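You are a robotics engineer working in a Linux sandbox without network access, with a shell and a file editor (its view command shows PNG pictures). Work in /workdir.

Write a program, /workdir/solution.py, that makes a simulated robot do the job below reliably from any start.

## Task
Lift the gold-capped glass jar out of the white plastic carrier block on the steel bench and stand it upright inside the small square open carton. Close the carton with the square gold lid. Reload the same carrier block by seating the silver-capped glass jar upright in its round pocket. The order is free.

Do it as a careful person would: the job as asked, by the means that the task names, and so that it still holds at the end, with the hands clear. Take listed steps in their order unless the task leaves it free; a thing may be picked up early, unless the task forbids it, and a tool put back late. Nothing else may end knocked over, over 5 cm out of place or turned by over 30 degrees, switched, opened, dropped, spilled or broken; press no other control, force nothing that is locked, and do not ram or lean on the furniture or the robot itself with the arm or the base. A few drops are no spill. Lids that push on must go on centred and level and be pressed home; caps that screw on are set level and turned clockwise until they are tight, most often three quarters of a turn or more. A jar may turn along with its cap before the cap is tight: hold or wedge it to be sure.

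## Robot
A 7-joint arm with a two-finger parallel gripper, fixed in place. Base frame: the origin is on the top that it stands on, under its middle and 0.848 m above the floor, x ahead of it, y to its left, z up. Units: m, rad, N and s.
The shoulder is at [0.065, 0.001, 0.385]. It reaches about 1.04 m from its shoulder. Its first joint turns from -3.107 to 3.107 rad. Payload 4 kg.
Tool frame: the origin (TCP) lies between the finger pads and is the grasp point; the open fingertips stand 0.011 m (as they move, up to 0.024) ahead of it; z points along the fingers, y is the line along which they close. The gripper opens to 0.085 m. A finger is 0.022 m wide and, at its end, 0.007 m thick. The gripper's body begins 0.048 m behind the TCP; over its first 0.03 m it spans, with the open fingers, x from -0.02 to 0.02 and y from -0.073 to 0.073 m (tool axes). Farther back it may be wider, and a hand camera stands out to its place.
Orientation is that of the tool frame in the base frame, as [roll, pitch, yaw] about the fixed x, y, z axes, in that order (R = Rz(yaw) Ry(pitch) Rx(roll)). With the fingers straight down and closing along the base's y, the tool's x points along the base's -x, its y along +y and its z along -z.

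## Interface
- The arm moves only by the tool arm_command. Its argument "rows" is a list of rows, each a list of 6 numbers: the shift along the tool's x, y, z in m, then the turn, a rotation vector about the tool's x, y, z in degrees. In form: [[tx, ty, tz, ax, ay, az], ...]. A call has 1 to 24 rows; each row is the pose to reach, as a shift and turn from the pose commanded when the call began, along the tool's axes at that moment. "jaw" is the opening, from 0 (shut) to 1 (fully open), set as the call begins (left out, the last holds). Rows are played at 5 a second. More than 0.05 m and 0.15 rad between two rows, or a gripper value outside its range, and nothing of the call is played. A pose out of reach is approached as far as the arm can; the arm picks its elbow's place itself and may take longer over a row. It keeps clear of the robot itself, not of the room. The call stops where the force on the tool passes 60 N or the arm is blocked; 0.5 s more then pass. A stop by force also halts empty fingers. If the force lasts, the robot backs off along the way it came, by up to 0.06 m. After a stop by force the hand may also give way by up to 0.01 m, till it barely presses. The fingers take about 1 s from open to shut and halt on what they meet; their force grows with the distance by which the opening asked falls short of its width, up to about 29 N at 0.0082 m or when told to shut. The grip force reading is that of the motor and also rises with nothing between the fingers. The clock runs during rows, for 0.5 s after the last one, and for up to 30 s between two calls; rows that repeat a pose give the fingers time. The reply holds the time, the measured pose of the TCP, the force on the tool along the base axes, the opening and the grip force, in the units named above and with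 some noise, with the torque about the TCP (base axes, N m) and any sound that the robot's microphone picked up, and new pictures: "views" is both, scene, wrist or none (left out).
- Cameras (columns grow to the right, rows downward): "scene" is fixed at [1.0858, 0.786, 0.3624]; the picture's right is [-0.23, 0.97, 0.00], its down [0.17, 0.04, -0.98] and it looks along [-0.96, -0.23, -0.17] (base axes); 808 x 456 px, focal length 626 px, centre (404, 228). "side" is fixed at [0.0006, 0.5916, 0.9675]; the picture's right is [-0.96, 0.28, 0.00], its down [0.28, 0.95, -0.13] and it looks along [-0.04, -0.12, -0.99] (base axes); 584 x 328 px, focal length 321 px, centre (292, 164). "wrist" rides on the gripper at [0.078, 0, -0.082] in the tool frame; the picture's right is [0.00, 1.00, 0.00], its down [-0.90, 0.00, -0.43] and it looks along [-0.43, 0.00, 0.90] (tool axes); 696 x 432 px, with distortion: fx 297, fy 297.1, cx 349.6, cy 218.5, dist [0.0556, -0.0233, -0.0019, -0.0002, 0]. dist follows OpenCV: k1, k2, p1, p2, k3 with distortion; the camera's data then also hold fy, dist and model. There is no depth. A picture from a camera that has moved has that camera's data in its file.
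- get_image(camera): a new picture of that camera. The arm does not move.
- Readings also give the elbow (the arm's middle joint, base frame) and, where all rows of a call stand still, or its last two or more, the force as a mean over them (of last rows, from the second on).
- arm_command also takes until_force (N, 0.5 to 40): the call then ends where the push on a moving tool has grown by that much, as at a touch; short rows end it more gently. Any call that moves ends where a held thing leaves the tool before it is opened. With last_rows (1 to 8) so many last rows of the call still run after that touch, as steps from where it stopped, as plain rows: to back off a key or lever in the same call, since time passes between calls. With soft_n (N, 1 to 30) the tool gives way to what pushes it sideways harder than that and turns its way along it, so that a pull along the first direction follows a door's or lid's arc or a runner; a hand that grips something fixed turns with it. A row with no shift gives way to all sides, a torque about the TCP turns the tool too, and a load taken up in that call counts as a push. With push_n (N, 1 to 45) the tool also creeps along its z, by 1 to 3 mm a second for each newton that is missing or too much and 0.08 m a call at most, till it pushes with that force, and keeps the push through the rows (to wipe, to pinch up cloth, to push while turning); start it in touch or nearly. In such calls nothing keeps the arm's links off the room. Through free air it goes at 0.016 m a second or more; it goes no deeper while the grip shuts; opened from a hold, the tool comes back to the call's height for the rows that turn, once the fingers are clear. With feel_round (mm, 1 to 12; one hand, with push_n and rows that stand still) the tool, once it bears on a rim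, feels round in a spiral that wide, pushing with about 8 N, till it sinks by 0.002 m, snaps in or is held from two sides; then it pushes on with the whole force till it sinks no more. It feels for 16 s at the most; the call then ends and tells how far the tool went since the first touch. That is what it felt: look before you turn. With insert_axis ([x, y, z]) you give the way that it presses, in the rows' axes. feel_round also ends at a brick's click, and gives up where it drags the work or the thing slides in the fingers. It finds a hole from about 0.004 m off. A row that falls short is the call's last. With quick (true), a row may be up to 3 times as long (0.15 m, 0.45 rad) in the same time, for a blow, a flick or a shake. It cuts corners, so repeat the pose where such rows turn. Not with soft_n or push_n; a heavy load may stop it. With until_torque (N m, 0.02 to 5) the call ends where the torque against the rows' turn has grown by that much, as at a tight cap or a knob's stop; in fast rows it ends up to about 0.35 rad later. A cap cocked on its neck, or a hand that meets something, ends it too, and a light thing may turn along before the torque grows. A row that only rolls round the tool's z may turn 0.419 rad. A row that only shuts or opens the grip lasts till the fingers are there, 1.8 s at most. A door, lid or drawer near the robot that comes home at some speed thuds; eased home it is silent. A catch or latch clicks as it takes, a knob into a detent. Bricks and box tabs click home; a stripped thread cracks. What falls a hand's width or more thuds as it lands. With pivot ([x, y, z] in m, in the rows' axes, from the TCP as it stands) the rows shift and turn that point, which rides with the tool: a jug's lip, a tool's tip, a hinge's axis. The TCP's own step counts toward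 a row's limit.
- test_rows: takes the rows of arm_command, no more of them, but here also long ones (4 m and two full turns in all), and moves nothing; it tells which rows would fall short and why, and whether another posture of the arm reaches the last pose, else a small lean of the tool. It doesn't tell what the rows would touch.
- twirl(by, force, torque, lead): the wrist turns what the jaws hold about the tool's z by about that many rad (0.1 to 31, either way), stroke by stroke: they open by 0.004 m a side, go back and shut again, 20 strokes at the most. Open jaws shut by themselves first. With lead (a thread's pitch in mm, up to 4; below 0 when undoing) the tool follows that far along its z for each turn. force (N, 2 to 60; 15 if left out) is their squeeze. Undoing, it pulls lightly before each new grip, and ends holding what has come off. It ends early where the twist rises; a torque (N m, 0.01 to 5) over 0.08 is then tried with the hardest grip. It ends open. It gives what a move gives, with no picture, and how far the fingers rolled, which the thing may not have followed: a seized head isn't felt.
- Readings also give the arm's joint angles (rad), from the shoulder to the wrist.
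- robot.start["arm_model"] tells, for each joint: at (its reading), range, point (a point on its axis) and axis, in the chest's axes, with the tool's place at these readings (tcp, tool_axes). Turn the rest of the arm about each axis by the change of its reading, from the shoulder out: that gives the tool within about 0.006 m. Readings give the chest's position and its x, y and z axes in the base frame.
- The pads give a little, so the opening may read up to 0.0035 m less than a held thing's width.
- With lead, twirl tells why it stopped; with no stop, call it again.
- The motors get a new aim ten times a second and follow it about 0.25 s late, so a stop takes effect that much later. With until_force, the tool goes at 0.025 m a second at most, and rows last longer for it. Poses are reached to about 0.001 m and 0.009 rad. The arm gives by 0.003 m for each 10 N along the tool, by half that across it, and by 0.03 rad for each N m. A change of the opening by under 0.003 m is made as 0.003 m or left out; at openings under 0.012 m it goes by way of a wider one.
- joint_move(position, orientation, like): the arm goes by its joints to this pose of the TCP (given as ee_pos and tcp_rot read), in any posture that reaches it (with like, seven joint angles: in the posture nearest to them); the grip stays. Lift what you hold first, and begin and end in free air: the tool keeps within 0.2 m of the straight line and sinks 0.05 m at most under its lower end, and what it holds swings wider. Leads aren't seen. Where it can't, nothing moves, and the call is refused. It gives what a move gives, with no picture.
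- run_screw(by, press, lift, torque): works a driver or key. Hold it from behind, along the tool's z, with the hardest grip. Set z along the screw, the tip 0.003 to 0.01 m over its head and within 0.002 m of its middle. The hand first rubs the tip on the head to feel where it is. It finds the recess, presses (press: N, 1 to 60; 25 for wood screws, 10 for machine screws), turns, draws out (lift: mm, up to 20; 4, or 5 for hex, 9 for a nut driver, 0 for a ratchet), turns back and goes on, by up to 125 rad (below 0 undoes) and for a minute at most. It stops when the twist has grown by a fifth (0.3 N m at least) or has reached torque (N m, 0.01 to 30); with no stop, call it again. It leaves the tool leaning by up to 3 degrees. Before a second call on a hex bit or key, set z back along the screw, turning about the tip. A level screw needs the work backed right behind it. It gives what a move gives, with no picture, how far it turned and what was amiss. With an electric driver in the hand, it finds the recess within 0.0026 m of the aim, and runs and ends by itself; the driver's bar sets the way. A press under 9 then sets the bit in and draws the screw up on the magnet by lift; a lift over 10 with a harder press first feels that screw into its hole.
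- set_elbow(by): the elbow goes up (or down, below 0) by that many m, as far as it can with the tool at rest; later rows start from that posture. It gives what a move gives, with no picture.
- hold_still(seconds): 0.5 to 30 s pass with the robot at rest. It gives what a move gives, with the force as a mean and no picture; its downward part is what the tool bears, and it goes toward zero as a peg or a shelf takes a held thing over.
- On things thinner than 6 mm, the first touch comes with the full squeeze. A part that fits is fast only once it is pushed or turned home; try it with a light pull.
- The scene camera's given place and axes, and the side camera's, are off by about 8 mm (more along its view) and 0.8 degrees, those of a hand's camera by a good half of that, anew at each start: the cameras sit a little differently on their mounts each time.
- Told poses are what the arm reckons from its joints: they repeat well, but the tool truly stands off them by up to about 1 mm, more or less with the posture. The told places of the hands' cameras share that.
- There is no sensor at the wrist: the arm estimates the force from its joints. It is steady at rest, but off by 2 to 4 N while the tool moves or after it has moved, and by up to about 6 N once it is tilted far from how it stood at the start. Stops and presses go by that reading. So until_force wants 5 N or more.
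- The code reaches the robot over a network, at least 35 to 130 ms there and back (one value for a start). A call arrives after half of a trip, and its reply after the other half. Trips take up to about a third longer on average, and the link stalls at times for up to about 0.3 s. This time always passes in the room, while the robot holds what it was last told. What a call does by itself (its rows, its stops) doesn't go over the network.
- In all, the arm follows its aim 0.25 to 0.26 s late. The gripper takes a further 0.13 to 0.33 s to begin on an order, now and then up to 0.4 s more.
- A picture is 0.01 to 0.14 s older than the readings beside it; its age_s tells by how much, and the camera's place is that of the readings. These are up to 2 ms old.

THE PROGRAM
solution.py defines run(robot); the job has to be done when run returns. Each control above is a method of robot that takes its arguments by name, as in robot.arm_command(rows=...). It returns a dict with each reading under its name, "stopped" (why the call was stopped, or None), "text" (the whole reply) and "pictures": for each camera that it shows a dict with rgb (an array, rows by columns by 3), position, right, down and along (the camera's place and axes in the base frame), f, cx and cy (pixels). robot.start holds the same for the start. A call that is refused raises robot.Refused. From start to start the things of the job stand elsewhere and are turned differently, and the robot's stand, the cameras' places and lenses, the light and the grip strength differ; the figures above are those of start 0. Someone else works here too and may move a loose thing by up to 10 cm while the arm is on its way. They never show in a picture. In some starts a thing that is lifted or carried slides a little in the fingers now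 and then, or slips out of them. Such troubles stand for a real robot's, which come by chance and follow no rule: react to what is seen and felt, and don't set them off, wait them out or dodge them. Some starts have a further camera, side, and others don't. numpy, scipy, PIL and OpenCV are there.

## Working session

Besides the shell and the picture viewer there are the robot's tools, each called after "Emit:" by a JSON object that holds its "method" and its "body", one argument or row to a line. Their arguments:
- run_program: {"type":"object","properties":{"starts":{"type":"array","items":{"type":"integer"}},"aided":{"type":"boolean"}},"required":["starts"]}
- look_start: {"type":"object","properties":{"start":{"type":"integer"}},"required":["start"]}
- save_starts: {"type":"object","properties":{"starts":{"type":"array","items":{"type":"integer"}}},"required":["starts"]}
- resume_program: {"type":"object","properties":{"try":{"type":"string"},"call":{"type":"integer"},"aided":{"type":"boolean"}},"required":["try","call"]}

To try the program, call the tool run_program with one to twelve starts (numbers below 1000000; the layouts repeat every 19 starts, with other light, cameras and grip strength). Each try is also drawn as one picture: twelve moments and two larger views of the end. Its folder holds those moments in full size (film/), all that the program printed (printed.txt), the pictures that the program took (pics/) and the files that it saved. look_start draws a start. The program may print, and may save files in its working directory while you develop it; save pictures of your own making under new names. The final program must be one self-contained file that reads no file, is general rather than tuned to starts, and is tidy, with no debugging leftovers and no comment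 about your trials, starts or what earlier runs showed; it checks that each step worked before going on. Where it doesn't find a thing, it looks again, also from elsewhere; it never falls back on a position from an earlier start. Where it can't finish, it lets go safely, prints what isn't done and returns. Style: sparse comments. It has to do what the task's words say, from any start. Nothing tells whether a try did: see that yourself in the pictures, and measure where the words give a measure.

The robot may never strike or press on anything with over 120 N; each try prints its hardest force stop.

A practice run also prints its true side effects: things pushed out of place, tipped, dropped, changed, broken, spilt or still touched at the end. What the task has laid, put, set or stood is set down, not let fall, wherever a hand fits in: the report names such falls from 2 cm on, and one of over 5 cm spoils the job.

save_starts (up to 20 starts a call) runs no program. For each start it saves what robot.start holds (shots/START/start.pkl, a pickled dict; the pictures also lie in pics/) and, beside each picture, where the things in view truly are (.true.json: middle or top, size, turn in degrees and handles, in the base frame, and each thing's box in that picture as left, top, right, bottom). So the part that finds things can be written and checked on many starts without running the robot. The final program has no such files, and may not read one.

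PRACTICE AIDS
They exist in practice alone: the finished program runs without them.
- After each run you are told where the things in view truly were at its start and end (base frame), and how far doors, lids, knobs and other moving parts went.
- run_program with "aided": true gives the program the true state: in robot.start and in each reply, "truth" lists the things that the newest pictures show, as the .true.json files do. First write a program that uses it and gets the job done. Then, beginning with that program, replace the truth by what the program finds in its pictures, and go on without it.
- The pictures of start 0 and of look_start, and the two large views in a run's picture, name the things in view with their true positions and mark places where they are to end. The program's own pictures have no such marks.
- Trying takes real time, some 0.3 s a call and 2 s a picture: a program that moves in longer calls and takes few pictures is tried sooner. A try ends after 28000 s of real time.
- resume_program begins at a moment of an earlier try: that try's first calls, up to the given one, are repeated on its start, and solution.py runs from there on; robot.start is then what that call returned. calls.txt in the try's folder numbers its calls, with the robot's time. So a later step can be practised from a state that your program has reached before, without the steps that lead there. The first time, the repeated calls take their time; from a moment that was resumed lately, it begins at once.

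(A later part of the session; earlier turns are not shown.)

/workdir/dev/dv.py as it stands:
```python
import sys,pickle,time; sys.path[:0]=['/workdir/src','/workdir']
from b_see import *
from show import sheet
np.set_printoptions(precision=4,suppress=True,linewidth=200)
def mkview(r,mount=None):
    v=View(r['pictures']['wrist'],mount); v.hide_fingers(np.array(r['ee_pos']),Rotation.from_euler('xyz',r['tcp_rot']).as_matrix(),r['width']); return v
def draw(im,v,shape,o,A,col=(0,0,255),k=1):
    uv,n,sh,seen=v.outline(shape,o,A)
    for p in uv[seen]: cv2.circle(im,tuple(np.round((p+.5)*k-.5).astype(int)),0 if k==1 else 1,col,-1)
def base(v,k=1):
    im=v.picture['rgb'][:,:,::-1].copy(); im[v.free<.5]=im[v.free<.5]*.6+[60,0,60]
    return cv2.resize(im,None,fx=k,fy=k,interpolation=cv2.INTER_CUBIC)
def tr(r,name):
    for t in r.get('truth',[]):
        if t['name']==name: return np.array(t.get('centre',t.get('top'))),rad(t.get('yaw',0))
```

```bash
cd /workdir && cat src/c_arm.py
```

```text
from b_see import *  # build: drop

# ---------------------------------------------------------------- the arm


class Setback(Exception):
    """A step did not go as it should."""


class Slipped(Setback):
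    """The held thing has left the fingers."""


class Declined(Setback):
    """The robot has refused a call, and nothing has moved."""


class Pose:
    def __init__(self, p, az, tilt):
        self.p, self.tilt = np.array(p, float), tilt
        self.az = radial(p) + wrap(az - radial(p))
        self.axes = frame(az, tilt)

    def shifted(self, shift):
        return Pose(self.p + shift, self.az, self.tilt)

    def raised_to(self, z):
        return self.shifted(max(0, z - self.p[2]) * UP)

    def towards(self, goal, step):
        """Evenly spaced poses on the straight way to the goal."""
        swing = wrap(goal.az - radial(goal.p)) - wrap(self.az - radial(self.p)) + wrap(radial(goal.p) - radial(self.p))
        lean = goal.tilt - self.tilt
        n = int(np.ceil(max(1, np.linalg.norm(goal.p - self.p) / step, np.hypot(swing, lean) / 0.12)))
        return [Pose(self.p + f * (goal.p - self.p), self.az + f * swing, self.tilt + f * lean)
                for f in np.arange(1, n + 1) / n]


def wrist(p, axes):
    return p - 0.3095 * axes[:, 2]


def strain(p, axes):
    """Grows as the wrist comes too far from the shoulder or too near; infinite out of reach."""
    d = np.linalg.norm(wrist(p, axes) - SHOULDER, axis=-1)
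    return np.where((d > 0.729) | (d < 0.26), np.inf, 40 * np.maximum(d - 0.70, 0) + 10 * np.maximum(0.34 - d, 0))


def hand_spheres(width):
    tip, y = fingertip(width), width / 2
    finger = [(0.007, y + 0.0035, tip - 0.004, 0.004), (-0.007, y + 0.0035, tip - 0.004, 0.004),
              (0, y + 0.005, tip - 0.016, 0.011), (0, y + 0.009, tip - 0.032, 0.014),
              (0, max(y + 0.01, 0.03), -0.045, 0.024), (0, 0.048, -0.07, 0.025)]
    body = [(0, 0, -0.085, 0.04), (0, 0, -0.12, 0.043), (0, 0, -0.16, 0.047), (0, 0, -0.2, 0.048),
            (0, 0, -0.25, 0.05), (0, 0, -0.31, 0.055), (0.078, 0, -0.095, 0.032), (0.055, 0, -0.17, 0.045)]
    return np.array([(x, side * y, z, r) for x, y, z, r in finger for side in (-1, 1)] + body)


def clearance(p, axes, spheres, blocks):
    """Least gap between the hand at p and upright blocks (x, y, yaw, half length, half width, rounding, height)."""
    c = p[..., None, :] + spheres[:, :3] @ axes.T
    gap = np.ones(c.shape[:-1])
    for x, y, yaw, length, width, rounding, height in blocks:
        q = np.abs((c - [x, y, 0]) @ turn(yaw * UP))[..., :2] - [length, width]
        side = np.linalg.norm(np.maximum(q, 0), axis=-1) + np.minimum(q.max(-1), 0) - rounding
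        above = c[..., 2] - height
        gap = np.minimum(gap, np.hypot(np.maximum(side, 0), np.maximum(above, 0))
                         + np.minimum(np.maximum(side, above), 0))
    return (gap - spheres[:, 3]).min(-1)


def lowest(p, axes, spheres):
    return p[..., 2] + (spheres[:, :3] @ axes[2] - spheres[:, 3]).min()


class Arm:
    def __init__(self, robot):
        self.robot, self.reply = robot, robot.start
        self.model = {name: np.array(value) for name, value in robot.start['arm_model'].items()}
        self.mount = np.zeros(6)
        self.aim, self.aim_axes = self.tcp, self.axes

    @property
    def tcp(self):
        return np.array(self.reply['ee_pos'])

    @property
    def axes(self):
        return Rotation.from_euler('xyz', self.reply['tcp_rot']).as_matrix()

    @property
    def angles(self):
        return np.array(self.reply['joint angles'])

    @property
    def width(self):
        return self.reply['width']

    @property
    def pose(self):
        az = np.arctan2(-self.aim_axes[0, 1], self.aim_axes[1, 1]) + np.pi
        return Pose(self.aim, az, np.arctan2(self.aim_axes[:, 2] @ unit(az), -self.aim_axes[2, 2]))

    def chain(self, angles):
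        """The places of the joints and of the TCP, and the tool's axes, at these angles."""
        model = self.model
        points, axes = np.vstack([model['point'], model['tcp']]), model['tool_axes'].T
        for k in reversed(range(len(angles))):
            spin = turn(model['axis'][k] * (angles[k] - model['at'][k]))
            points[k + 1:] = points[k] + (points[k + 1:] - points[k]) @ spin.T
            axes = spin @ axes
        return points + self.reply['chest position'], axes

    def posture(self, pose):
        """Joint angles for the pose: elbow up, clear of the mast, and the wrist far from its limits."""
        def errors(angles):
            points, axes = self.chain(angles)
            links = np.linspace(points[[1, 3]], points[[3, 5]], 9).reshape(-1, 3)
            return np.r_[(points[-1] - pose.p) / 0.001, (axes - pose.axes).ravel() / 0.01, angles[2::2] * [1, 0.3, 0.3],
                         np.maximum(0.115 - np.hypot(*(links[:, :2] - MAST[:2]).T), 0) / 0.01]

        facing = min(radial(wrist(pose.p, pose.axes)), radial(MAST) - 0.6)
        fits = [least_squares(errors, [facing, 1, 0, 1.2, 0, bend, 0], bounds=0.97 * self.model['range'].T, ftol=1e-3)
                for bend in (0.8, -0.8)]
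        return min(fits, key=lambda fit: fit.cost).x

    def call(self, control, **arguments):
        """Tells whether the arm was stopped on its way."""
        try:
            self.reply = getattr(self.robot, control)(**arguments)
        except self.robot.Refused as refusal:
            raise Declined(f'the robot refused a move ({refusal})') from refusal
        finally:
            self.aim, self.aim_axes = self.tcp, self.axes
        stop = self.reply['stopped'] or ''
        if 'left the tool' in stop:
            raise Slipped('a thing slipped out of the fingers')
        return bool(stop)

    def play(self, poses, **options):
        rows = [np.r_[(q.p - self.aim) @ self.aim_axes,
                      Rotation.from_matrix(self.aim_axes.T @ q.axes).as_rotvec(degrees=True)].tolist() for q in poses]
        stopped, goal = self.call('arm_command', rows=rows, **options), poses[-1]
        note('  play', goal.p, np.degrees([goal.az, goal.tilt]).round(), (self.tcp - goal.p) * 1e3, self.reply['force'], self.width, self.reply['gripper_force'], self.reply['stopped'] or '', self.reply.get('sound', ''))  # dev
        if not stopped and np.linalg.norm(goal.p - self.tcp) < 0.003:
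            self.aim = (self.tcp + goal.p) / 2
            self.aim_axes = turn(Rotation.from_matrix(goal.axes @ self.axes.T).as_rotvec() / 2) @ self.axes
        return stopped

    def move(self, goal, step=0.04, rest=0):
        """Goes straight to the goal."""
        for _ in range(4):
            if self.play((self.pose.towards(goal, step) + [goal] * rest)[:24]):
                raise Setback('the arm was stopped on its way')
            if np.linalg.norm(self.tcp - goal.p) < 0.003:
                return
        raise Setback('the arm did not get there')

    def bend(self, p, axes, angles):
        """Goes by the joints to the pose, in the posture nearest to these angles."""
        if self.call('joint_move', position=p.tolist(), like=list(map(float, angles)),
                     orientation=Rotation.from_matrix(axes).as_euler('xyz').tolist()):
            raise Setback('the arm was stopped on its way')
        note('  bend', p, (self.tcp - p) * 1e3, np.round(angles, 2), np.round(self.angles - angles, 2), self.reply['time_s'], self.width, self.reply.get('sound', ''))  # dev

    def swing(self, goal):
        """Goes to the goal by the joints, which keeps the elbow up; straight if the robot finds no such way."""
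        try:
            self.bend(goal.p, goal.axes, self.posture(goal))
        except Declined:
            note('  declined')  # dev
            self.move(goal)

    def pass_mast(self, bearing):
        """If the robot's mast stands between the arm and that direction, folds the arm back to get past it."""
        facing, mast = self.angles[0], radial(MAST)
        if facing > mast > bearing:
            for angles in ([facing, *FOLDED], [bearing - 0.3, *FOLDED], [bearing - 0.3, *UNFOLDED]):
                points, axes = self.chain(angles)
                self.bend(points[-1], axes, angles)

    def stay(self, rows, **options):
        """Keeps still; gives the force on the tool."""
        aim = self.aim, self.aim_axes
        if not self.call('arm_command', rows=[[0.0] * 6] * rows, **options):
            self.aim, self.aim_axes = aim
        note('  stay', options, self.reply['force'], self.width, self.reply['gripper_force'], self.reply['stopped'] or '', self.reply.get('sound', ''))  # dev
        return np.array(self.reply.get('mean force', self.reply['force']))

    def feel(self, goal, force):
        """Moves slowly until something pushes back; gives the distance left to the goal."""
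        way = goal.p - self.pose.p
        way /= np.linalg.norm(way) + 1e-9
        idle = self.stay(2)
        for _ in range(6):
            poses = self.pose.towards(goal, 0.004)[:24]
            stopped = self.play(poses, until_force=force)
            if not stopped:
                self.aim = poses[-1].p
            left = (goal.p - self.tcp) @ way
            if left < 0.001 or (not stopped and len(poses) < 24):
                break
            if stopped and (idle - self.stay(2)) @ way > 0.4 * force:
                break
        return max(left, 0)

    def jaw(self, width):
        self.stay(1, jaw=float(width / JAW))

    def look(self):
        self.stay(2, views='wrist')
        view = View(self.reply['pictures']['wrist'], self.mount)
        view.hide_fingers(self.tcp, self.axes, self.width)
        return view
```

```bash
cd /workdir && cat src/d_bench.py && cat src/e_job.py
```

```text
from c_arm import *  # build: drop

# ---------------------------------------------------------------- what stands where


class Thing:
    """top is the middle of its top; None while its place is unknown."""

    def __init__(self, name, shape, z):
        self.name, self.shape, self.z = name, shape, z
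        self.top, self.yaw, self.sightings = None, 0.0, []

    def put(self, top, yaw=None, shape=None):
        self.top, self.z, self.sightings = np.array(top), top[2], []
        self.yaw = self.yaw if yaw is None else yaw
        self.shape = shape or self.shape

    def points(self):
        return self.top + self.shape.points @ turn(self.yaw * UP).T


def credible(sighting, share=0.6):
    reach = np.linalg.norm(sighting.local)
    good = {CAP: 0.66, LID: 0.8, BOX: 0.72, EMPTY_BOX: 0.72}.get(sighting.shape, 0.62)
    return (sighting.score > good and sighting.share > share
            and abs(sighting.height - sighting.z) < 0.005 + 0.1 * reach ** 2
            and (sighting.shape is not LID or sighting.tint(0.005, 0.03) > sighting.tint(0.07, 0.09) + 15))


def crossing(sightings):
    """The point nearest to the sightings' rays, and how far it lies from them."""
    rays = [s.view.axes @ s.local / np.linalg.norm(s.local) for s in sightings]
    across = [np.eye(3) - np.outer(r, r) for r in rays]
    point = np.linalg.lstsq(np.vstack(across), np.concatenate([a @ s.view.eye for a, s in zip(across, sightings)]),
                            rcond=None)[0]
    return point, max(np.linalg.norm(a @ (point - s.view.eye)) for a, s in zip(across, sightings))


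def crowding(sighting):
    """The share of edges in a ring around a thing; near 0 on the bare bench."""
    size = sighting.shape.size
    ring = np.vstack([circle(size + r, 0, 60)[0] for r in np.arange(0.008, 0.03, 0.002)])
    uv = sighting.view.project(at(sighting.top, sighting.z * 0.6) + ring)
    slope = np.linalg.norm(sample(sighting.view.slopes, uv)[:, :2], axis=1)[sample(sighting.view.free, uv) > 0.99]
    return float(np.mean(slope > 3)) if len(slope) else 0.0


def rank(views, shape, z):
    """Groups of sightings in several wide views that may be one thing of that shape, the likeliest first."""
    found = [v.find(shape, z, v.cast((v.picture['cx'], 0.8 * v.picture['cy']), z), 0.42, 16 if shape is CAP else 8)
             for v in views]
    found = [[s for s in f if s.score > 0.5 and s.share > 0.5 and apart(s.top, SHOULDER) < 1.05] for f in found]
    ranked = []
    for seed in sum(found, []):
        group = [max(near, key=lambda s: s.score) for f in found
                 if (near := [s for s in f if apart(s.top, seed.top) < 0.015])]
        if any(set(group) & set(other) for _, other in ranked):
            continue
        point, miss = crossing(group) if len(group) > 1 else (at(seed.top, z + 0.02), 0)
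        merit = (np.mean([s.score - 0.6 * crowding(s) for s in group]) - 8 * abs(point[2] - z) - 20 * miss)
        ranked.append((merit, group))
    ranked.sort(key=lambda r: -r[0])
    note('rank', z, [(round(m, 2), len(g), g[-1].top[:2].round(3).tolist()) for m, g in ranked[:3]])  # dev
    return [group for merit, group in ranked if merit > 0.3]


def lid_bearing(pictures):
    """The direction in which the fixed cameras show the gold lid, if they do."""
    found = []
    for picture in pictures.values():
        view = View(picture)
        mask = (view.yellow > np.median(view.yellow) + 20).astype(np.uint8)
        _, _, stats, middles = cv2.connectedComponentsWithStats(mask)
        for k in np.argsort(-stats[:, 4])[1:10]:
            spot = view.cast(middles[k], LID_H / 2)
            if stats[k, 4] > 60 and 0.25 < apart(spot, SHOULDER) < 1.1:
                found += [s for s in view.find(LID, LID_H, spot, 0.06, 2) if s.score > 0.6 and s.share > 0.8]
    return radial(max(found, key=lambda s: s.score).top) if found else None


class Bench:
    """Keeps track of the things, and moves the hand among them."""

    def __init__(self, robot):
        self.arm = Arm(robot)
        self.carrier = Thing('carrier block', LOADED_CARRIER, COLLAR_H)
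        self.carton = Thing('carton', EMPTY_BOX, BOX_H)
        self.lid = Thing('lid', LID, LID_H)
        self.gold = Thing('gold-capped jar', CAP, SEATED)
        self.silver = Thing('silver-capped jar', CAP, JAR_H)
        self.things = (self.lid, self.carton, self.carrier, self.gold, self.silver)
        self.groups, self.wide, self.view, self.held = [], [], None, None
        self.bearing = lid_bearing(robot.start['pictures'])
        if self.bearing is None:
            self.bearing = radial(self.arm.tcp)

    def blocks(self, *without):
        out = [MAST, PLATE]
        for t in self.things:
            if t.top is None or t in without or (self.held and t is self.held.thing):
                continue
            x, y = t.top[:2]
            if t is self.carrier:
                out += [(x, y, t.yaw, BASE_L / 2, BASE_W / 2, 0, BASE_H + 0.003), (x, y, 0, 0, 0, COLLAR_R, COLLAR_H)]
            elif t.shape is CAP:
                out.append((x, y, 0, 0, 0, JAR_R, t.z))
            else:
                half = (LID_W if t is self.lid else BOX_W) / 2
                out.append((x, y, t.yaw, half, half, 0, t.z))
        return out

    def spheres(self):
        hand = hand_spheres(self.arm.width)
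        return np.vstack([hand, self.held.spheres()]) if self.held else hand

    def travel(self, goal):
        """Goes to the goal by the lowest way that is clear: up, across and down."""
        arm, spheres, blocks = self.arm, self.spheres(), self.blocks()
        here = arm.pose
        near = apart(here.p, goal.p) < 0.03 and np.abs(here.axes - goal.axes).max() < 0.1
        if near:
            way = [(q.p, q.axes) for q in [here] + here.towards(goal, 0.005)]
        else:
            way = [(points[-1], axes) for points, axes in map(arm.chain, np.linspace(arm.angles, arm.posture(goal), 30))]
        floor = 0 if near else 0.035
        margin = min([0.015] + [clearance(q.p, q.axes, spheres, blocks) - 0.003 for q in (here, goal)])
        levels = np.arange(min(here.p[2], goal.p[2]), 0.33, 0.01)
        lifts = {(max(0, z - here.p[2]), max(0, z - goal.p[2])) for z in levels}
        lifts |= {(a, b) for a in np.arange(5) * 0.01 for b in np.arange(5) * 0.01}
        lifts = np.array(sorted(lifts))
        cost = lifts.sum(1)
        for f, (p, axes) in zip(np.linspace(0, 1, len(way)), way):
            places = p + np.outer(lifts @ [1 - f, f], UP)
            cost += 100 * (np.maximum(margin - clearance(places, axes, spheres, blocks), 0)
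                           + np.maximum(floor - lowest(places, axes, spheres), 0))
        cost[np.isinf(strain(goal.p + np.outer(lifts[:, 1], UP), goal.axes))] += 10
        first, last = lifts[cost.argmin()]
        note('travel', round(first, 3), round(last, 3), round(cost.min(), 2))  # dev
        step = 0.02 if self.held else 0.04
        if first:
            arm.move(here.shifted(first * UP), step)
        (arm.move if near else arm.swing)(goal.shifted(last * UP))
        arm.move(goal, step, rest=1)

    def look(self):
        self.view = self.arm.look()
        if self.held:
            self.held.check(self.view, self.arm)
        return self.view

    def vantage(self, thing, near, lift=0.0):
        """A clear pose, turned like near and close to it, from which the hand's camera sees the thing."""
        back, side, up = np.mgrid[-0.04:0.241:0.02, -0.12:0.121:0.04, lift:lift + 0.221:0.02].reshape(3, -1)
        shifts = -back[:, None] * unit(near.az) + side[:, None] * near.axes[:, 1] + up[:, None] * UP
        places = near.p + shifts
        points = np.vstack([thing.points()[::3], thing.top + circle(thing.shape.size * 0.75 + 0.012, 0, 12)[0]])
        as_now = self.view.tcp + (points - places[:, None]) @ near.axes @ self.view.tool.T
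        hidden = 1 - sample(self.view.free, self.view.project(as_now)).mean(1)
        spheres = self.spheres()
        gap = np.minimum(clearance(places, near.axes, spheres, self.blocks()), lowest(places, near.axes, spheres) - 0.025)
        cost = (np.linalg.norm(shifts * [1, 1, 2 if self.held else 1], axis=1) + np.abs(side) + 1.5 * hidden
                + 100 * np.maximum(0.011 - gap, 0) + 0.02 * strain(places, near.axes))
        if not np.isfinite(cost.min()):
            raise Setback(f'the {thing.name} is out of reach')
        return near.shifted(shifts[cost.argmin()])

    def spot(self, thing, radius=0.012, share=0.6):
        """Looks for the thing in the newest picture; gives how far it has moved, or None if it isn't seen."""
        found = self.view.find(thing.shape, thing.z, thing.top, radius, 2 if radius < 0.02 else 8)
        note('spot', thing.name, radius, [(s.top[:2].round(4).tolist(), round(s.score, 2), round(s.share, 2), round((s.height - s.z) * 1e3, 1)) for s in found[:2]])  # dev
        others = [t for t in self.things if t is not thing and t.shape is thing.shape and t.top is not None]
        found = [s for s in found if credible(s, share) and all(apart(s.top, t.top) > 0.03 for t in others)]
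        if not found:
            return None
        seen = found[0]
        moved = apart(seen.top, thing.top)
        if thing.shape.period:
            moved += abs(wrap(seen.yaw - thing.yaw, thing.shape.period)) * thing.shape.size
        if moved > 0.007:
            thing.sightings = []
        self.record(thing, [seen])
        return moved

    def record(self, thing, sightings):
        if not thing.sightings:
            self.groups.append(thing.sightings)
        thing.sightings += sightings
        if not self.held:
            calibrate(self.arm.mount, self.groups[-10:])
        thing.top, thing.yaw = sightings[-1].top, sightings[-1].yaw
        if thing is self.carrier:
            for jar in (self.gold, self.silver):
                if jar.z == SEATED:
                    jar.top = at(thing.top, SEATED)

    def overhead(self, spot, height, swing=0.0):
        """A pose within reach whose camera is about that far from the spot and looks at it."""
        for tilt in rad(np.arange(15, 66, 5)):
            axes = frame(radial(spot) + swing, tilt)
            p = spot - axes @ [0.078 - 0.24 * height, 0, 0.97 * height - 0.083]
            if strain(p, axes) < 0.5:
                break
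        return Pose(p, radial(spot) + swing, tilt)

    def observe(self, thing, near, lift=0.0):
        """Finds the thing again from close by; gives how far it has moved."""
        self.travel(self.vantage(thing, near, lift))
        self.look()
        moved = self.spot(thing)
        if moved is None:
            moved = self.spot(thing, 0.13)
        if moved is None:
            self.travel(self.vantage(thing, near, lift + 0.14).shifted(-0.04 * unit(near.az)))
            self.look()
            moved = self.spot(thing, 0.15)
        if moved is None:
            thing.top = None
            raise Setback(f'the {thing.name} is not where it was')
        return moved

    def survey(self, bearing):
        """Three wide views of the bench in that direction, from well above everything."""
        self.arm.move(self.arm.pose.raised_to(0.2))
        if self.arm.tcp[2] > 0.25:
            self.arm.move(self.arm.pose.raised_to(0.47))
        self.arm.pass_mast(bearing)
        self.wide = []
        for reach, side, swing in ((0.48, 0.12, -10), (0.55, -0.07, 20), (0.65, 0.08, -5)):
            place = at(SHOULDER, 0.47) + reach * unit(bearing) + side * unit(bearing + np.pi / 2)
            self.arm.swing(Pose(place, bearing + rad(swing), rad(28)))
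            self.wide.append(self.look())

    def discover(self):
        """Finds all things whose place is unknown."""
        def missing():
            return [t for t in self.things if t.top is None and t.z != SEATED]

        for offset in (0, 25, -25, 70, -70):
            if not missing():
                return
            self.survey(self.bearing + rad(offset))
            guesses = {}
            for thing in missing():
                guesses[thing] = rank(self.wide, thing.shape, thing.z)[:3]
                if guesses[thing]:
                    thing.sightings = []
                    self.record(thing, guesses[thing][0])
            for k, (thing, groups) in enumerate(guesses.items()):
                for group in groups:
                    thing.top, thing.yaw = group[-1].top, group[-1].yaw
                    self.travel(self.overhead(thing.top, 0.26, rad(35) * (-1) ** k))
                    self.look()
                    if self.spot(thing) is not None or self.spot(thing, 0.13) is not None:
                        break
                    thing.sightings.clear()
                    thing.top, thing.sightings = None, []
            note('mount', self.arm.mount * 1e3, [(t.name, t.top, np.degrees(t.yaw).round()) for t in self.things])  # dev
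        if missing():
            raise Setback('not found: ' + ', '.join(t.name for t in missing()))
from d_bench import *  # build: drop

# ---------------------------------------------------------------- the job


class Held:
    """A thing in the fingers: the middle of its top and its axes, in the tool's frame."""

    def __init__(self, thing, tcp, tool):
        self.thing = thing
        self.origin, self.axes = (thing.top - tcp) @ tool, tool.T @ turn(thing.yaw * UP)

    def corners(self):
        lid = self.thing.shape is LID
        rim = rectangle(LID_W, LID_W, 0, 16, 1)[0] if lid else circle(JAR_R, 0, 16)[0]
        return self.origin + np.vstack([rim, rim - (LID_H if lid else JAR_H) * UP, [0 * UP]]) @ self.axes.T

    def spheres(self):
        corners = self.corners()
        return np.c_[corners, np.zeros(len(corners))]

    def lean(self):
        """The tool's tilt at which the thing is upright."""
        return np.arctan2(self.axes[0, 2], -self.axes[2, 2])

    def pose_for(self, top, az):
        return Pose(top - frame(az, self.lean()) @ self.origin, az, self.lean())

    def check(self, view, arm):
        """Follows the thing if it has slid or turned in the fingers."""
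        shape, tool = self.thing.shape, arm.axes
        origin, axes = arm.tcp + tool @ self.origin, tool @ self.axes
        out = np.cross(tool[:, 1], UP)

        def place(v):
            return origin + v[0] * out + v[1] * tool[:, 1] + v[2] * UP, turn(v[3] * tool[:, 1]) @ axes

        spread = [0.003, 0.001, 0.003, 0.05]
        best = view.settle(shape, place, [np.zeros(4)], spread)
        score = view.match(shape, *place(best))[0]
        if score < 0.8 or np.linalg.norm(best[:3]) > 0.001:
            starts = [(x, 0, z, a) for x in np.arange(-4, 5) * 0.002 for z in np.arange(-7, 4) * 0.002
                      for a in rad(np.arange(-24, 25, 8))]
            other = view.settle(shape, place, starts, spread)
            if view.match(shape, *place(other))[0] > score + 0.03:
                best, score = other, view.match(shape, *place(other))[0]
        note('held', self.thing.name, round(score, 2), best[:3] * 1e3, np.degrees(best[3]).round(1))  # dev
        if score < 0.55:
            raise Slipped(f'the {self.thing.name} no longer sits in the fingers')
        if np.linalg.norm(best[:3]) > 0.001 or abs(best[3]) > rad(3):
            origin, axes = place(best)
            self.origin, self.axes = (origin - arm.tcp) @ tool, tool.T @ axes
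        view.hide(arm.tcp + self.corners() @ tool.T, 5)


def grasp(top, az, tilt, width, depth):
    """The pose at which the pads' lowest corners reach that deep down a thing's sides."""
    axes = frame(az, tilt)
    behind = 0.011 * np.cos(2 * tilt) * (1 - 0.5 * np.sin(2 * tilt))
    return Pose(top - behind * unit(az) - depth * UP - fingertip(width) * axes[:, 2] + 0.011 * axes[:, 0], az, tilt)


class Job(Bench):
    def grip_of(self, thing):
        """Width and depth of the grip."""
        return (LID_W, 0.013) if thing is self.lid else (2 * JAR_R, 0.012 if thing is self.gold else 0.016)

    def best_grasp(self, thing, site, z, tilt, width):
        """Cost and pose of the best grip on the thing with its top at height z over the site."""
        outward = radial(site.top)
        if thing is self.lid:
            headings = outward + wrap(site.yaw - outward, np.pi / 2) + rad([0, -90, 90])
        else:
            headings = outward + rad(np.arange(-75, 76, 15))
        spheres, blocks = hand_spheres(width), self.blocks(thing, site)
        options = []
        for az in headings:
            pose = grasp(at(site.top, z), az, tilt, *self.grip_of(thing))
            gap = clearance(pose.p, pose.axes, spheres, blocks)
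            cost = (strain(pose.p + np.outer([0, 0.05], UP), pose.axes).max() + 0.5 * (az - outward) ** 2
                    + 100 * max(0, 0.02 - gap) + (np.inf if gap < 0.002 else 0))
            options.append((cost, pose))
        return min(options, key=lambda o: o[0])

    def plan(self, thing, target, z):
        """The grip that suits both the place where the thing is and where it is to go."""
        options = []
        for tilt in rad(np.arange(0, 61, 5)):
            cost, pose = self.best_grasp(thing, thing, thing.z, tilt, JAW)
            options.append((cost + self.best_grasp(thing, target, z, tilt, JAW)[0] + 0.6 * tilt, pose))
        cost, pose = min(options, key=lambda o: o[0])
        note('plan', thing.name, round(cost, 2), np.degrees([pose.az, pose.tilt]).round())  # dev
        return pose if np.isfinite(cost) else None

    def pick(self, thing, target, z):
        arm = self.arm
        width, depth = self.grip_of(thing)
        arm.jaw(JAW)
        for _ in range(6):
            pose = self.plan(thing, target, z)
            if pose is None:
                raise Setback(f'there is no way to carry the {thing.name}')
            if self.observe(thing, pose, 0.06) > 0.01:
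                continue
            az = pose.az + (wrap(thing.yaw - pose.az, np.pi / 2) if thing is self.lid else 0)
            self.travel(grasp(thing.top, az, pose.tilt, width, depth).shifted((depth + 0.012) * UP))
            self.look()
            moved = self.spot(thing, share=0.3)
            if moved is None or moved > 0.004:
                continue
            pose = grasp(thing.top, az, pose.tilt, width, depth)
            arm.move(pose.shifted((depth + 0.004) * UP))
            if arm.feel(pose, 8) < 0.003:
                self.look()
                moved = self.spot(thing, share=0.3)
                if moved is not None and moved < 0.004:
                    break
            arm.move(pose.shifted(0.04 * UP))
        else:
            raise Setback(f'the fingers did not get round the {thing.name}')
        # The card lid bears only a light squeeze.
        for opening in (0.08, 0.0763) if thing is self.lid else (0.052,):
            arm.jaw(opening)
        self.look()
        if self.spot(thing, share=0.3) is None or (thing is not self.lid and arm.width < 0.0535):
            self.let_go()
            raise Setback(f'the fingers missed the {thing.name}')
        self.held = Held(thing, arm.tcp, arm.axes)
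        self.held.check(self.view, arm)
        arm.move(arm.pose.shifted((0.04 if thing.z == SEATED else 0.02) * UP), step=0.01)

    def let_go(self):
        self.held = None
        self.arm.jaw(min(JAW, self.arm.width + 0.012))
        self.arm.move(self.arm.pose.shifted(0.03 * UP), step=0.015)
        self.arm.jaw(JAW)

    def place(self, target, z, entry):
        """Lowers the held thing until its top is at z on the target; entry is the top's height at first touch."""
        arm, held = self.arm, self.held
        thing = held.thing

        def seat(az):
            if thing is self.lid:
                az += wrap(target.yaw - az, np.pi / 2)
            return held.pose_for(at(target.top, z), az)

        rise = (entry - z) * UP
        for _ in range(6):
            cost, pose = self.best_grasp(thing, target, z, held.lean(), JAW)
            if not np.isfinite(cost):
                raise Setback(f'the {target.name} is out of reach')
            if self.observe(target, seat(pose.az).shifted(rise), 0.014) > 0.01:
                continue
            self.travel(seat(pose.az).shifted(rise + 0.012 * UP))
            self.look()
            score, share = self.view.match(target.shape, target.top, turn(target.yaw * UP))
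            note('above', round(score, 2), round(share, 2))  # dev
            goal = seat(pose.az)
            arm.move(goal.shifted(rise + 0.004 * UP), step=0.01, rest=1)
            # The fingers do not fit into the carton.
            short = max(0, BOX_H + 0.0015 - lowest(goal.p, goal.axes, hand_spheres(arm.width))) if thing is self.gold else -0.001
            left = arm.feel(goal.shifted(short * UP), 9)
            self.look()
            top = arm.tcp + arm.axes @ held.origin
            note('in', left, top - at(target.top, z), np.degrees(held.lean() - goal.tilt))  # dev
            if top[2] < z + short + 0.005 and abs(held.lean() - goal.tilt) < rad(7):
                self.let_go()
                thing.put(at(target.top, z), target.yaw)
                target.sightings = []
                return
            arm.move(arm.pose.raised_to(goal.p[2] + rise[2] + 0.014), step=0.01)
        raise Setback(f'the {thing.name} did not go home')

    def press_lid(self):
        arm = self.arm
        near = arm.pose
        self.observe(self.lid, near, 0.0)
        arm.jaw(0)
        pose = grasp(self.lid.top, near.az, near.tilt, 0, 0)
        self.travel(pose.shifted(0.012 * UP))
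        left = arm.feel(pose.shifted(-0.006 * UP), 10)
        note('pressed', left, lowest(arm.tcp, arm.axes, hand_spheres(0)))  # dev
        arm.move(pose.shifted(0.04 * UP))
        arm.jaw(JAW)

    def work(self):
        self.discover()
        self.pick(self.gold, self.carton, JAR_H + BOX_FLOOR)
        self.carrier.shape = EMPTY_CARRIER
        self.place(self.carton, JAR_H + BOX_FLOOR, JAR_H + BOX_H)
        self.carton.shape = BOX
        self.observe(self.carton, self.arm.pose)
        self.spot(self.gold)
        self.pick(self.lid, self.carton, LID_SEATED)
        self.place(self.carton, LID_SEATED, BOX_H + LID_H)
        self.press_lid()
        self.pick(self.silver, self.carrier, SEATED)
        self.place(self.carrier, SEATED, COLLAR_H + JAR_H)
        self.observe(self.silver, self.arm.pose)


def run(robot):
    try:
        Job(robot).work()
    except Setback as trouble:
        print('Not done:', trouble)
```

```bash
cd /workdir; cat build.py; cat dev/rec.py; cat lg.sh; cat dev/post.py; cat dev/t9.py; ls dev runs | head -150
```

```text
import sys,glob,re
mode=sys.argv[1]; parts=[]
for f in sorted(glob.glob('/workdir/src/[a-z]_*.py')):
    L=[l for l in open(f).read().split('\n') if not l.endswith('# build: drop') and not (mode=='final' and l.endswith('# dev'))]
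    parts.append('\n'.join(L).strip('\n'))
s='\n\n\n'.join(parts)+'\n'
if mode!='final':
    for extra in sys.argv[2:]: s+=open(extra).read()
    s+=open('/workdir/dev/rec.py').read()
open('/workdir/solution.py','w').write(s); print(len(s.split('\n')),'lines')


import pickle as _pk, traceback as _tb
np.set_printoptions(precision=4, suppress=True, linewidth=250, legacy='1.25')
_LOG = open('log.txt', 'w'); _CALLS = []


def note(*x):
    _LOG.write('%3d ' % len(_CALLS) + ' '.join(map(str, x)) + '\n'); _LOG.flush()


class _Rec:
    def __init__(s, r): s.r, s.start, s.Refused = r, r.start, r.Refused
    def __getattr__(s, n):
        def f(**k):
            out = getattr(s.r, n)(**k); _CALLS.append((n, k, out)); return out
        return f


_run = run


def run(robot):
    try: _run(_Rec(robot))
    except Exception: note(_tb.format_exc()); print(_tb.format_exc()[-300:])
    finally: _pk.dump((robot.start, _CALLS), open('calls.pkl', 'wb'))
# lg.sh RUN [from] [to] [width]: log without plain moves
awk -v a=${2:-0} -v b=${3:-9999} '$1>=a && $1<=b || $1!~/^[0-9]+$/' /workdir/runs/$1/log.txt | grep -v -E "^ *[0-9]+   (stay|play).*[0-9]  $" | sed 's/stopped in row \([0-9]*\): the force on the tool changed.*got/TOUCH\1/; s/-capped jar//g; s/array//g' | cut -c1-${4:-170}
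import sys,glob,pickle; sys.path.insert(0,'/workdir/dev')
from dv import *
def swivel(r):
    A=Rotation.from_euler('xyz',r['tcp_rot']).as_matrix(); p=np.array(r['ee_pos']); w=p-.3095*A[:,2]-SHOULDER; n=w/np.linalg.norm(w)
    up=UP-n*n[2]; up/=np.linalg.norm(up); e=np.array(r['elbow'])-SHOULDER
    az=np.arctan2(-A[0,1],A[1,1])+np.pi
    return np.degrees([np.arctan2(e@np.cross(up,n),e@up),np.arctan2(w[1],w[0]),wrap(az-radial(p)),np.arctan2(A[:,2]@unit(az),-A[2,2])]),np.linalg.norm(w),p[2]
if __name__=='__main__':
    st,C=pickle.load(open(f'/workdir/runs/{sys.argv[1]}/calls.pkl','rb')); last=np.zeros(7)
    for i,c in enumerate(C):
        r=c[2]; j=np.array(r['joint angles'])
        if int(sys.argv[2])<=i+1<=int(sys.argv[3]) and np.abs(j-last).max()>.15:
            a,d,z=swivel(r); print('%3d psi %4d waz %3d sw %3d tilt %2d d %.2f z %.2f'%(i+1,*a,d,z),' '.join('%5.2f'%x for x in j),'ez %.2f'%r['elbow'][2],c[0] if c[0]!='arm_command' else ''); last=j
import sys,glob,pickle; sys.path.insert(0,'/workdir/dev')
from dv import *
L=pickle.load(open('/workdir/tmp/lay.pkl','rb'))
for d in sorted(glob.glob('/workdir/runs/'+sys.argv[1]+'*')):
    st,C=pickle.load(open(d+'/calls.pkl','rb')); k=int(d.split('start')[1])%19; pk=L[k][4]
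    dy=(pk[0] if k in (4,18) else pk[1])-.5
    lev=np.array([[.455-.025*t,.322+dy,.25+.17*t] for t in np.linspace(0,1,8)])
    if k in (4,18): lev=lev@turn(-np.pi/2*UP).T
    best=(9,)
    for i,c in enumerate(C):
        r=c[2]
        if 'elbow' not in r: continue
        A=Rotation.from_euler('xyz',r['tcp_rot']).as_matrix(); p=np.array(r['ee_pos']); ch=[SHOULDER,np.array(r['elbow']),p-.3095*A[:,2],p]
        for j in range(3):
            P=np.linspace(ch[j],ch[j+1],20); dd=np.linalg.norm(P[:,None]-lev,axis=2).min()
            if dd<best[0]: best=(round(dd,3),i+1,j,r['elbow'],ch[2].round(2).tolist(),np.round(r['joint angles'],1).tolist())
    print(d[-12:],best)
dev:
dims.py
dv.py
pic.py
post.py
rec.py
t1.py
t10.py
t2.py
t2b.py
t3.py
t4.py
t5.py
t6.py
t7.py
t8.py
t9.py
x_drop.py
x_flip.py
x_jm.py
x_lid.py

runs:
002_start0
003_start0
004_start0
005_start1
006_start1
007_start1
007_start7
008_start10
008_start11
008_start13
008_start29
008_start30
008_start32
008_start48
008_start51
008_start67
009_start1
010_start1
011_start0
011_start2
011_start4
011_start6
011_start7
011_start8
012_start1
013_start1
013_start3
013_start5
014_start5
015_start100
015_start101
015_start102
015_start103
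015_start104
015_start105
015_start106
015_start107
015_start108
015_start109
015_start110
015_start111
016_start107
017_start103
018_start104
019_start110
020_start110
021_start110
022_start110
023_start114
023_start116
023_start117
023_start118
023_start119
023_start121
023_start123
023_start124
023_start125
023_start129
```

Emit:
{"method": "run_program", "body": {
  "starts": [1,4,6,15]
}}

```text
start 1: the program ran to its end; ended at 279 s after 160 calls; force stops 0; side effects: none; picture: runs/024_start1/film.png
truly, at the start (base frame, m): gold-capped cream jar middle [0.025, 0.5, 0.083], turned -90.0 degrees; gift box top [0.04, 0.854, 0.003], turned -143.0 degrees; carton lid middle [0.14, 0.664, 0.008], turned -15.0 degrees; jar carton middle [0.04, 0.854, 0.027], turned -143.0 degrees; silver-capped cream jar middle [0.21, 0.54, 0.021], turned -90.0 degrees; puck top [0.025, 0.5, 0.062], turned -90.0 degrees; jar cap middle [0.025, 0.5, 0.1], turned -90.0 degrees; jar puck middle [0.025, 0.5, 0.044], turned -90.0 degrees; jar cap middle [0.21, 0.54, 0.038], turned -90.0 degrees
truly, at the end (base frame, m): gift box top [0.035, 0.854, 0.003], turned -145.0 degrees; carton lid middle [0.034, 0.853, 0.05], turned 125.0 degrees; jar carton middle [0.035, 0.854, 0.027], turned -145.0 degrees; puck top [0.025, 0.501, 0.062], turned -90.0 degrees; jar cap middle [0.025, 0.502, 0.1], turned -58.0 degrees; jar puck middle [0.025, 0.501, 0.044], turned -90.0 degrees; packing drawer middle [0.052, 0.52, -0.11], slid to 0.0 (shut 0.0, open 0.34); check scale middle [0.265, 0.345, 0.009], turned -90.0 degrees; outfeed start button middle [0.205, 0.18, 0.068], slid to -0.0 (shut 0.0, open 0.003); capper button middle [0.29, 0.185, 0.068],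 slid to -0.0 (shut 0.0, open 0.003); outfeed stop button middle [0.205, 0.12, 0.068], slid to -0.0 (shut 0.0, open 0.003); inner plug middle [0.364, 0.543, 0.007], turned -90.0 degrees; inner plug middle [0.364, 0.607, 0.007], turned -90.0 degrees; counter reset button middle [0.29, 0.125, 0.068], slid to -0.0 (shut 0.0, open 0.003); jar cap middle [0.033, 0.855, 0.042], turned -94.0 degrees; press ram middle [0.46, 0.36, 0.185], slid to -0.0 (shut 0.0, open 0.056)
truly, parts that move: press lever turns from 0 (shut) to 90 (open) degrees: -0 at the start, -0 to -0 on the way, -0 at the end; press ram slides from 0 (shut) to 56 (open) mm: -0 at the start, -0 to -0 on the way, -0 at the end; packing drawer slides from 0 (shut) to 340 (open) mm: 0 at the start, 0 to 0 on the way, 0 at the end; outfeed start button slides from 0 (shut) to 3 (open) mm: -0 at the start, -0 to -0 on the way, -0 at the end; capper button slides from 0 (shut) to 3 (open) mm: -0 at the start, -0 to -0 on the way, -0 at the end; outfeed stop button slides from 0 (shut) to 3 (open) mm: -0 at the start, -0 to -0 on the way, -0 at the end; check scale tare button slides from 0 (shut) to 2 (open) mm: -0 at the start, -0 to -0 on the way, -0 at the end; counter reset button slides from 0 (shut) to 3 (open) mm: -0 at the start, -0 to -0 on the way, -0 at the end

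start 4: the program ran to its end; ended at 204 s after 121 calls; force stops 0; side effects: none; picture: runs/024_start4/film.png
truly, at the start (base frame, m): gold-capped cream jar middle [0.55, -0.025, 0.083], turned 180.0 degrees; gift box top [0.833, 0.026, 0.003], turned 46.0 degrees; carton lid middle [0.969, -0.142, 0.008], turned 80.0 degrees; jar carton middle [0.833, 0.026, 0.027], turned 46.0 degrees; silver-capped cream jar middle [0.59, -0.21, 0.021], turned 180.0 degrees; puck top [0.55, -0.025, 0.062], turned 180.0 degrees; press ram middle [0.41, -0.46, 0.185], slid to -0.0 (shut 0.0, open 0.056); check scale middle [0.395, -0.265, 0.009], turned 180.0 degrees; check scale tare button middle [0.34, -0.179, 0.019], slid to -0.0 (shut 0.0, open 0.002); outfeed start button middle [0.23, -0.205, 0.068], slid to -0.0 (shut 0.0, open 0.003); capper button middle [0.235, -0.29, 0.068], slid to -0.0 (shut 0.0, open 0.003); jar cap middle [0.59, -0.21, 0.038], turned 180.0 degrees; jar cap middle [0.55, -0.025, 0.1], turned 180.0 degrees; counter reset button middle [0.175, -0.29, 0.068], slid to -0.0 (shut 0.0, open 0.003); outfeed stop button middle [0.17, -0.205, 0.068], slid to -0.0 (shut 0.0, open 0.003); inner plug middle [0.593, -0.364, 0.007], turned 180.0 degrees
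truly, at the end (base frame, m): gift box top [0.834, 0.026, 0.003], turned 46.0 degrees; carton lid middle [0.834, 0.028, 0.05], turned 136.0 degrees; jar carton middle [0.834, 0.026, 0.027], turned 46.0 degrees; puck top [0.55, -0.025, 0.062], turned 180.0 degrees; jar cap middle [0.55, -0.026, 0.1], turned -161.0 degrees; jar puck middle [0.55, -0.025, 0.044], turned 180.0 degrees; check scale tare button middle [0.34, -0.179, 0.019], slid to -0.0 (shut 0.0, open 0.002); packing drawer middle [0.57, -0.053, -0.11], slid to 0.0 (shut 0.0, open 0.34); check scale middle [0.395, -0.265, 0.009], turned 180.0 degrees; outfeed start button middle [0.23, -0.205, 0.068], slid to -0.0 (shut 0.0, open 0.003); jar cap middle [0.834, 0.027, 0.042], turned -175.0 degrees; outfeed stop button middle [0.17, -0.205, 0.068], slid to -0.0 (shut 0.0, open 0.003); capper button middle [0.235, -0.29, 0.068], slid to -0.0 (shut 0.0, open 0.003); inner plug middle [0.593, -0.364, 0.007], turned 180.0 degrees; inner plug middle [0.657, -0.364, 0.007], turned 180.0 degrees; counter reset button middle [0.175, -0.29, 0.068], slid to -0.0 (shut 0.0, open 0.003)
truly, parts that move: press ram slides from 0 (shut) to 56 (open) mm: -0 at the start, -0 to -0 on the way, -0 at the end; check scale tare button slides from 0 (shut) to 2 (open) mm: -0 at the start, -0 to -0 on the way, -0 at the end; outfeed start button slides from 0 (shut) to 3 (open) mm: -0 at the start, -0 to -0 on the way, -0 at the end; capper button slides from 0 (shut) to 3 (open) mm: -0 at the start, -0 to -0 on the way, -0 at the end; counter reset button slides from 0 (shut) to 3 (open) mm: -0 at the start, -0 to -0 on the way, -0 at the end; outfeed stop button slides from 0 (shut) to 3 (open) mm: -0 at the start, -0 to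 -0 on the way, -0 at the end; packing drawer slides from 0 (shut) to 340 (open) mm: 0 at the start, 0 to 0 on the way, 0 at the end

start 6: the program ran to its end; ended at 202 s after 107 calls; force stops 0; side effects: none; picture: runs/024_start6/film.png
truly, at the start (base frame, m): gift box top [0.07, 0.79, 0.003], turned -176.0 degrees; carton lid middle [0.23, 0.881, 0.008], turned -133.0 degrees; jar carton middle [0.07, 0.79, 0.027], turned -176.0 degrees; silver-capped cream jar middle [0.21, 0.54, 0.021], turned -90.0 degrees; puck top [0.025, 0.5, 0.062], turned -90.0 degrees; press lever middle [0.455, 0.322, 0.302], turned to -0.0 degrees (shut 0.0, open 90.0); press ram middle [0.46, 0.36, 0.185], slid to -0.0 (shut 0.0, open 0.056); capper button middle [0.29, 0.185, 0.068], slid to -0.0 (shut 0.0, open 0.003); counter reset button middle [0.29, 0.125, 0.068], slid to -0.0 (shut 0.0, open 0.003); outfeed start button middle [0.205, 0.18, 0.068], slid to -0.0 (shut 0.0, open 0.003); outfeed speed dial middle [0.315, 0.055, 0.072], turned to 60.0 degrees (shut 0.0, open 120.0); check scale middle [0.265, 0.345, 0.009], turned -90.0 degrees; outfeed stop button middle [0.205, 0.12, 0.068], slid to -0.0 (shut 0.0, open 0.003); check scale tare button middle [0.179, 0.29, 0.019], slid to -0.0 (shut 0.0, open 0.002); gripper lift switch middle [0.205, 0.045, 0.072], turned to 0.0 degrees (shut 0.0, open 90.0); emergency stop button middle [0.315, -0.025, 0.088], slid to 0.0 (shut 0.0, open 0.008)
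truly, at the end (base frame, m): gift box top [0.07, 0.791, 0.003], turned -176.0 degrees; carton lid middle [0.07, 0.789, 0.05], turned -86.0 degrees; jar carton middle [0.07, 0.791, 0.027], turned -176.0 degrees; silver-capped cream jar middle [0.207, 0.542, 0.021], turned -94.0 degrees; puck top [0.027, 0.499, 0.062], turned -90.0 degrees; jar cap middle [0.207, 0.542, 0.038], turned -94.0 degrees; inner plug middle [0.364, 0.543, 0.007], turned -90.0 degrees; inner plug middle [0.364, 0.607, 0.007], turned -90.0 degrees; jar puck middle [0.027, 0.499, 0.044], turned -90.0 degrees; check scale middle [0.265, 0.345, 0.009], turned -90.0 degrees; inner plug middle [0.364, 0.672, 0.007], turned -90.0 degrees; closure tray middle [0.4, 0.64, 0.006], turned -90.0 degrees; jar cap middle [0.435, 0.543, 0.015], turned -90.0 degrees; jar cap middle [0.435, 0.607, 0.015], turned -90.0 degrees; packing drawer middle [0.052, 0.52, -0.11], slid to 0.0 (shut 0.0, open 0.34); check scale tare button middle [0.179, 0.29, 0.019], slid to -0.0 (shut 0.0, open 0.002)
truly, parts that move: press lever turns from 0 (shut) to 90 (open) degrees: -0 at the start, -0 to -0 on the way, -0 at the end; press ram slides from 0 (shut) to 56 (open) mm: -0 at the start, -0 to -0 on the way, -0 at the end; capper button slides from 0 (shut) to 3 (open) mm: -0 at the start, -0 to -0 on the way, -0 at the end; counter reset button slides from 0 (shut) to 3 (open) mm: -0 at the start, -0 to -0 on the way, -0 at the end; outfeed start button slides from 0 (shut) to 3 (open) mm: -0 at the start, -0 to -0 on the way, -0 at the end; outfeed speed dial turns from 0 (shut) to 120 (open) degrees: 60 at the start, 60 to 60 on the way, 60 at the end; outfeed stop button slides from 0 (shut) to 3 (open) mm: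 -0 at the start, -0 to -0 on the way, -0 at the end; check scale tare button slides from 0 (shut) to 2 (open) mm: -0 at the start, -0 to -0 on the way, -0 at the end
Not done: a thing slipped out of the fingers

start 15: the program ran to its end; ended at 239 s after 114 calls; force stops 0; side effects: lane jar a1/cap is still touched; picture: runs/024_start15/film.png
truly, at the start (base frame, m): gift box top [0.012, 0.788, 0.003], turned 77.0 degrees; carton lid middle [0.197, 0.865, 0.008], turned 152.0 degrees; jar carton middle [0.012, 0.788, 0.027], turned 77.0 degrees; silver-capped cream jar middle [0.21, 0.49, 0.021], turned -90.0 degrees; puck top [0.025, 0.45, 0.062], turned -90.0 degrees; jar cap middle [0.025, 0.45, 0.1], turned -90.0 degrees
truly, at the end (base frame, m): gold-capped cream jar middle [0.239, 0.526, 0.229], turned -68.0 degrees; gift box top [0.012, 0.788, 0.003], turned 77.0 degrees; carton lid middle [0.197, 0.865, 0.008], turned 152.0 degrees; jar carton middle [0.012, 0.788, 0.027], turned 77.0 degrees; silver-capped cream jar middle [0.21, 0.49, 0.021], turned -90.0 degrees; puck top [0.025, 0.45, 0.062], turned -90.0 degrees; jar cap middle [0.238, 0.526, 0.246], turned -68.0 degrees; jar cap middle [0.21, 0.49, 0.038], turned -90.0 degrees; inner plug middle [0.364, 0.493, 0.007], turned -90.0 degrees; inner plug middle [0.364, 0.557, 0.007], turned -90.0 degrees; inner plug middle [0.364, 0.622, 0.007], turned -90.0 degrees; press ram middle [0.46, 0.31, 0.185], slid to -0.0 (shut 0.0, open 0.056); closure tray middle [0.4, 0.59, 0.006], turned -90.0 degrees; jar cap middle [0.435, 0.493, 0.015], turned -90.0 degrees; jar cap middle [0.435, 0.557, 0.015], turned -90.0 degrees; jar puck middle [0.025, 0.45, 0.044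], turned -90.0 degrees
truly, parts that move: press lever turns from 0 (shut) to 90 (open) degrees: -0 at the start, -0 to -0 on the way, -0 at the end; press ram slides from 0 (shut) to 56 (open) mm: -0 at the start, -0 to -0 on the way, -0 at the end; packing drawer slides from 0 (shut) to 340 (open) mm: 0 at the start, 0 to 0 on the way, 0 at the end; seals drawer slides from 0 (shut) to 340 (open) mm: 0 at the start, 0 to 0 on the way, 0 at the end; clamp wing nut turns from 0 (shut) to 180 (open) degrees: 0 at the start, 0 to 0 on the way, 0 at the end; check scale tare button slides from 0 (shut) to 2 (open) mm: -0 at the start, -0 to -0 on the way, -0 at the end; outfeed start button slides from 0 (shut) to 3 (open) mm: -0 at the start, -0 to -0 on the way, -0 at the end; capper button slides from 0 (shut) to 3 (open) mm: -0 at the start, -0 to -0 on the way, -0 at the end
Not done: the gold-capped jar did not go home
```

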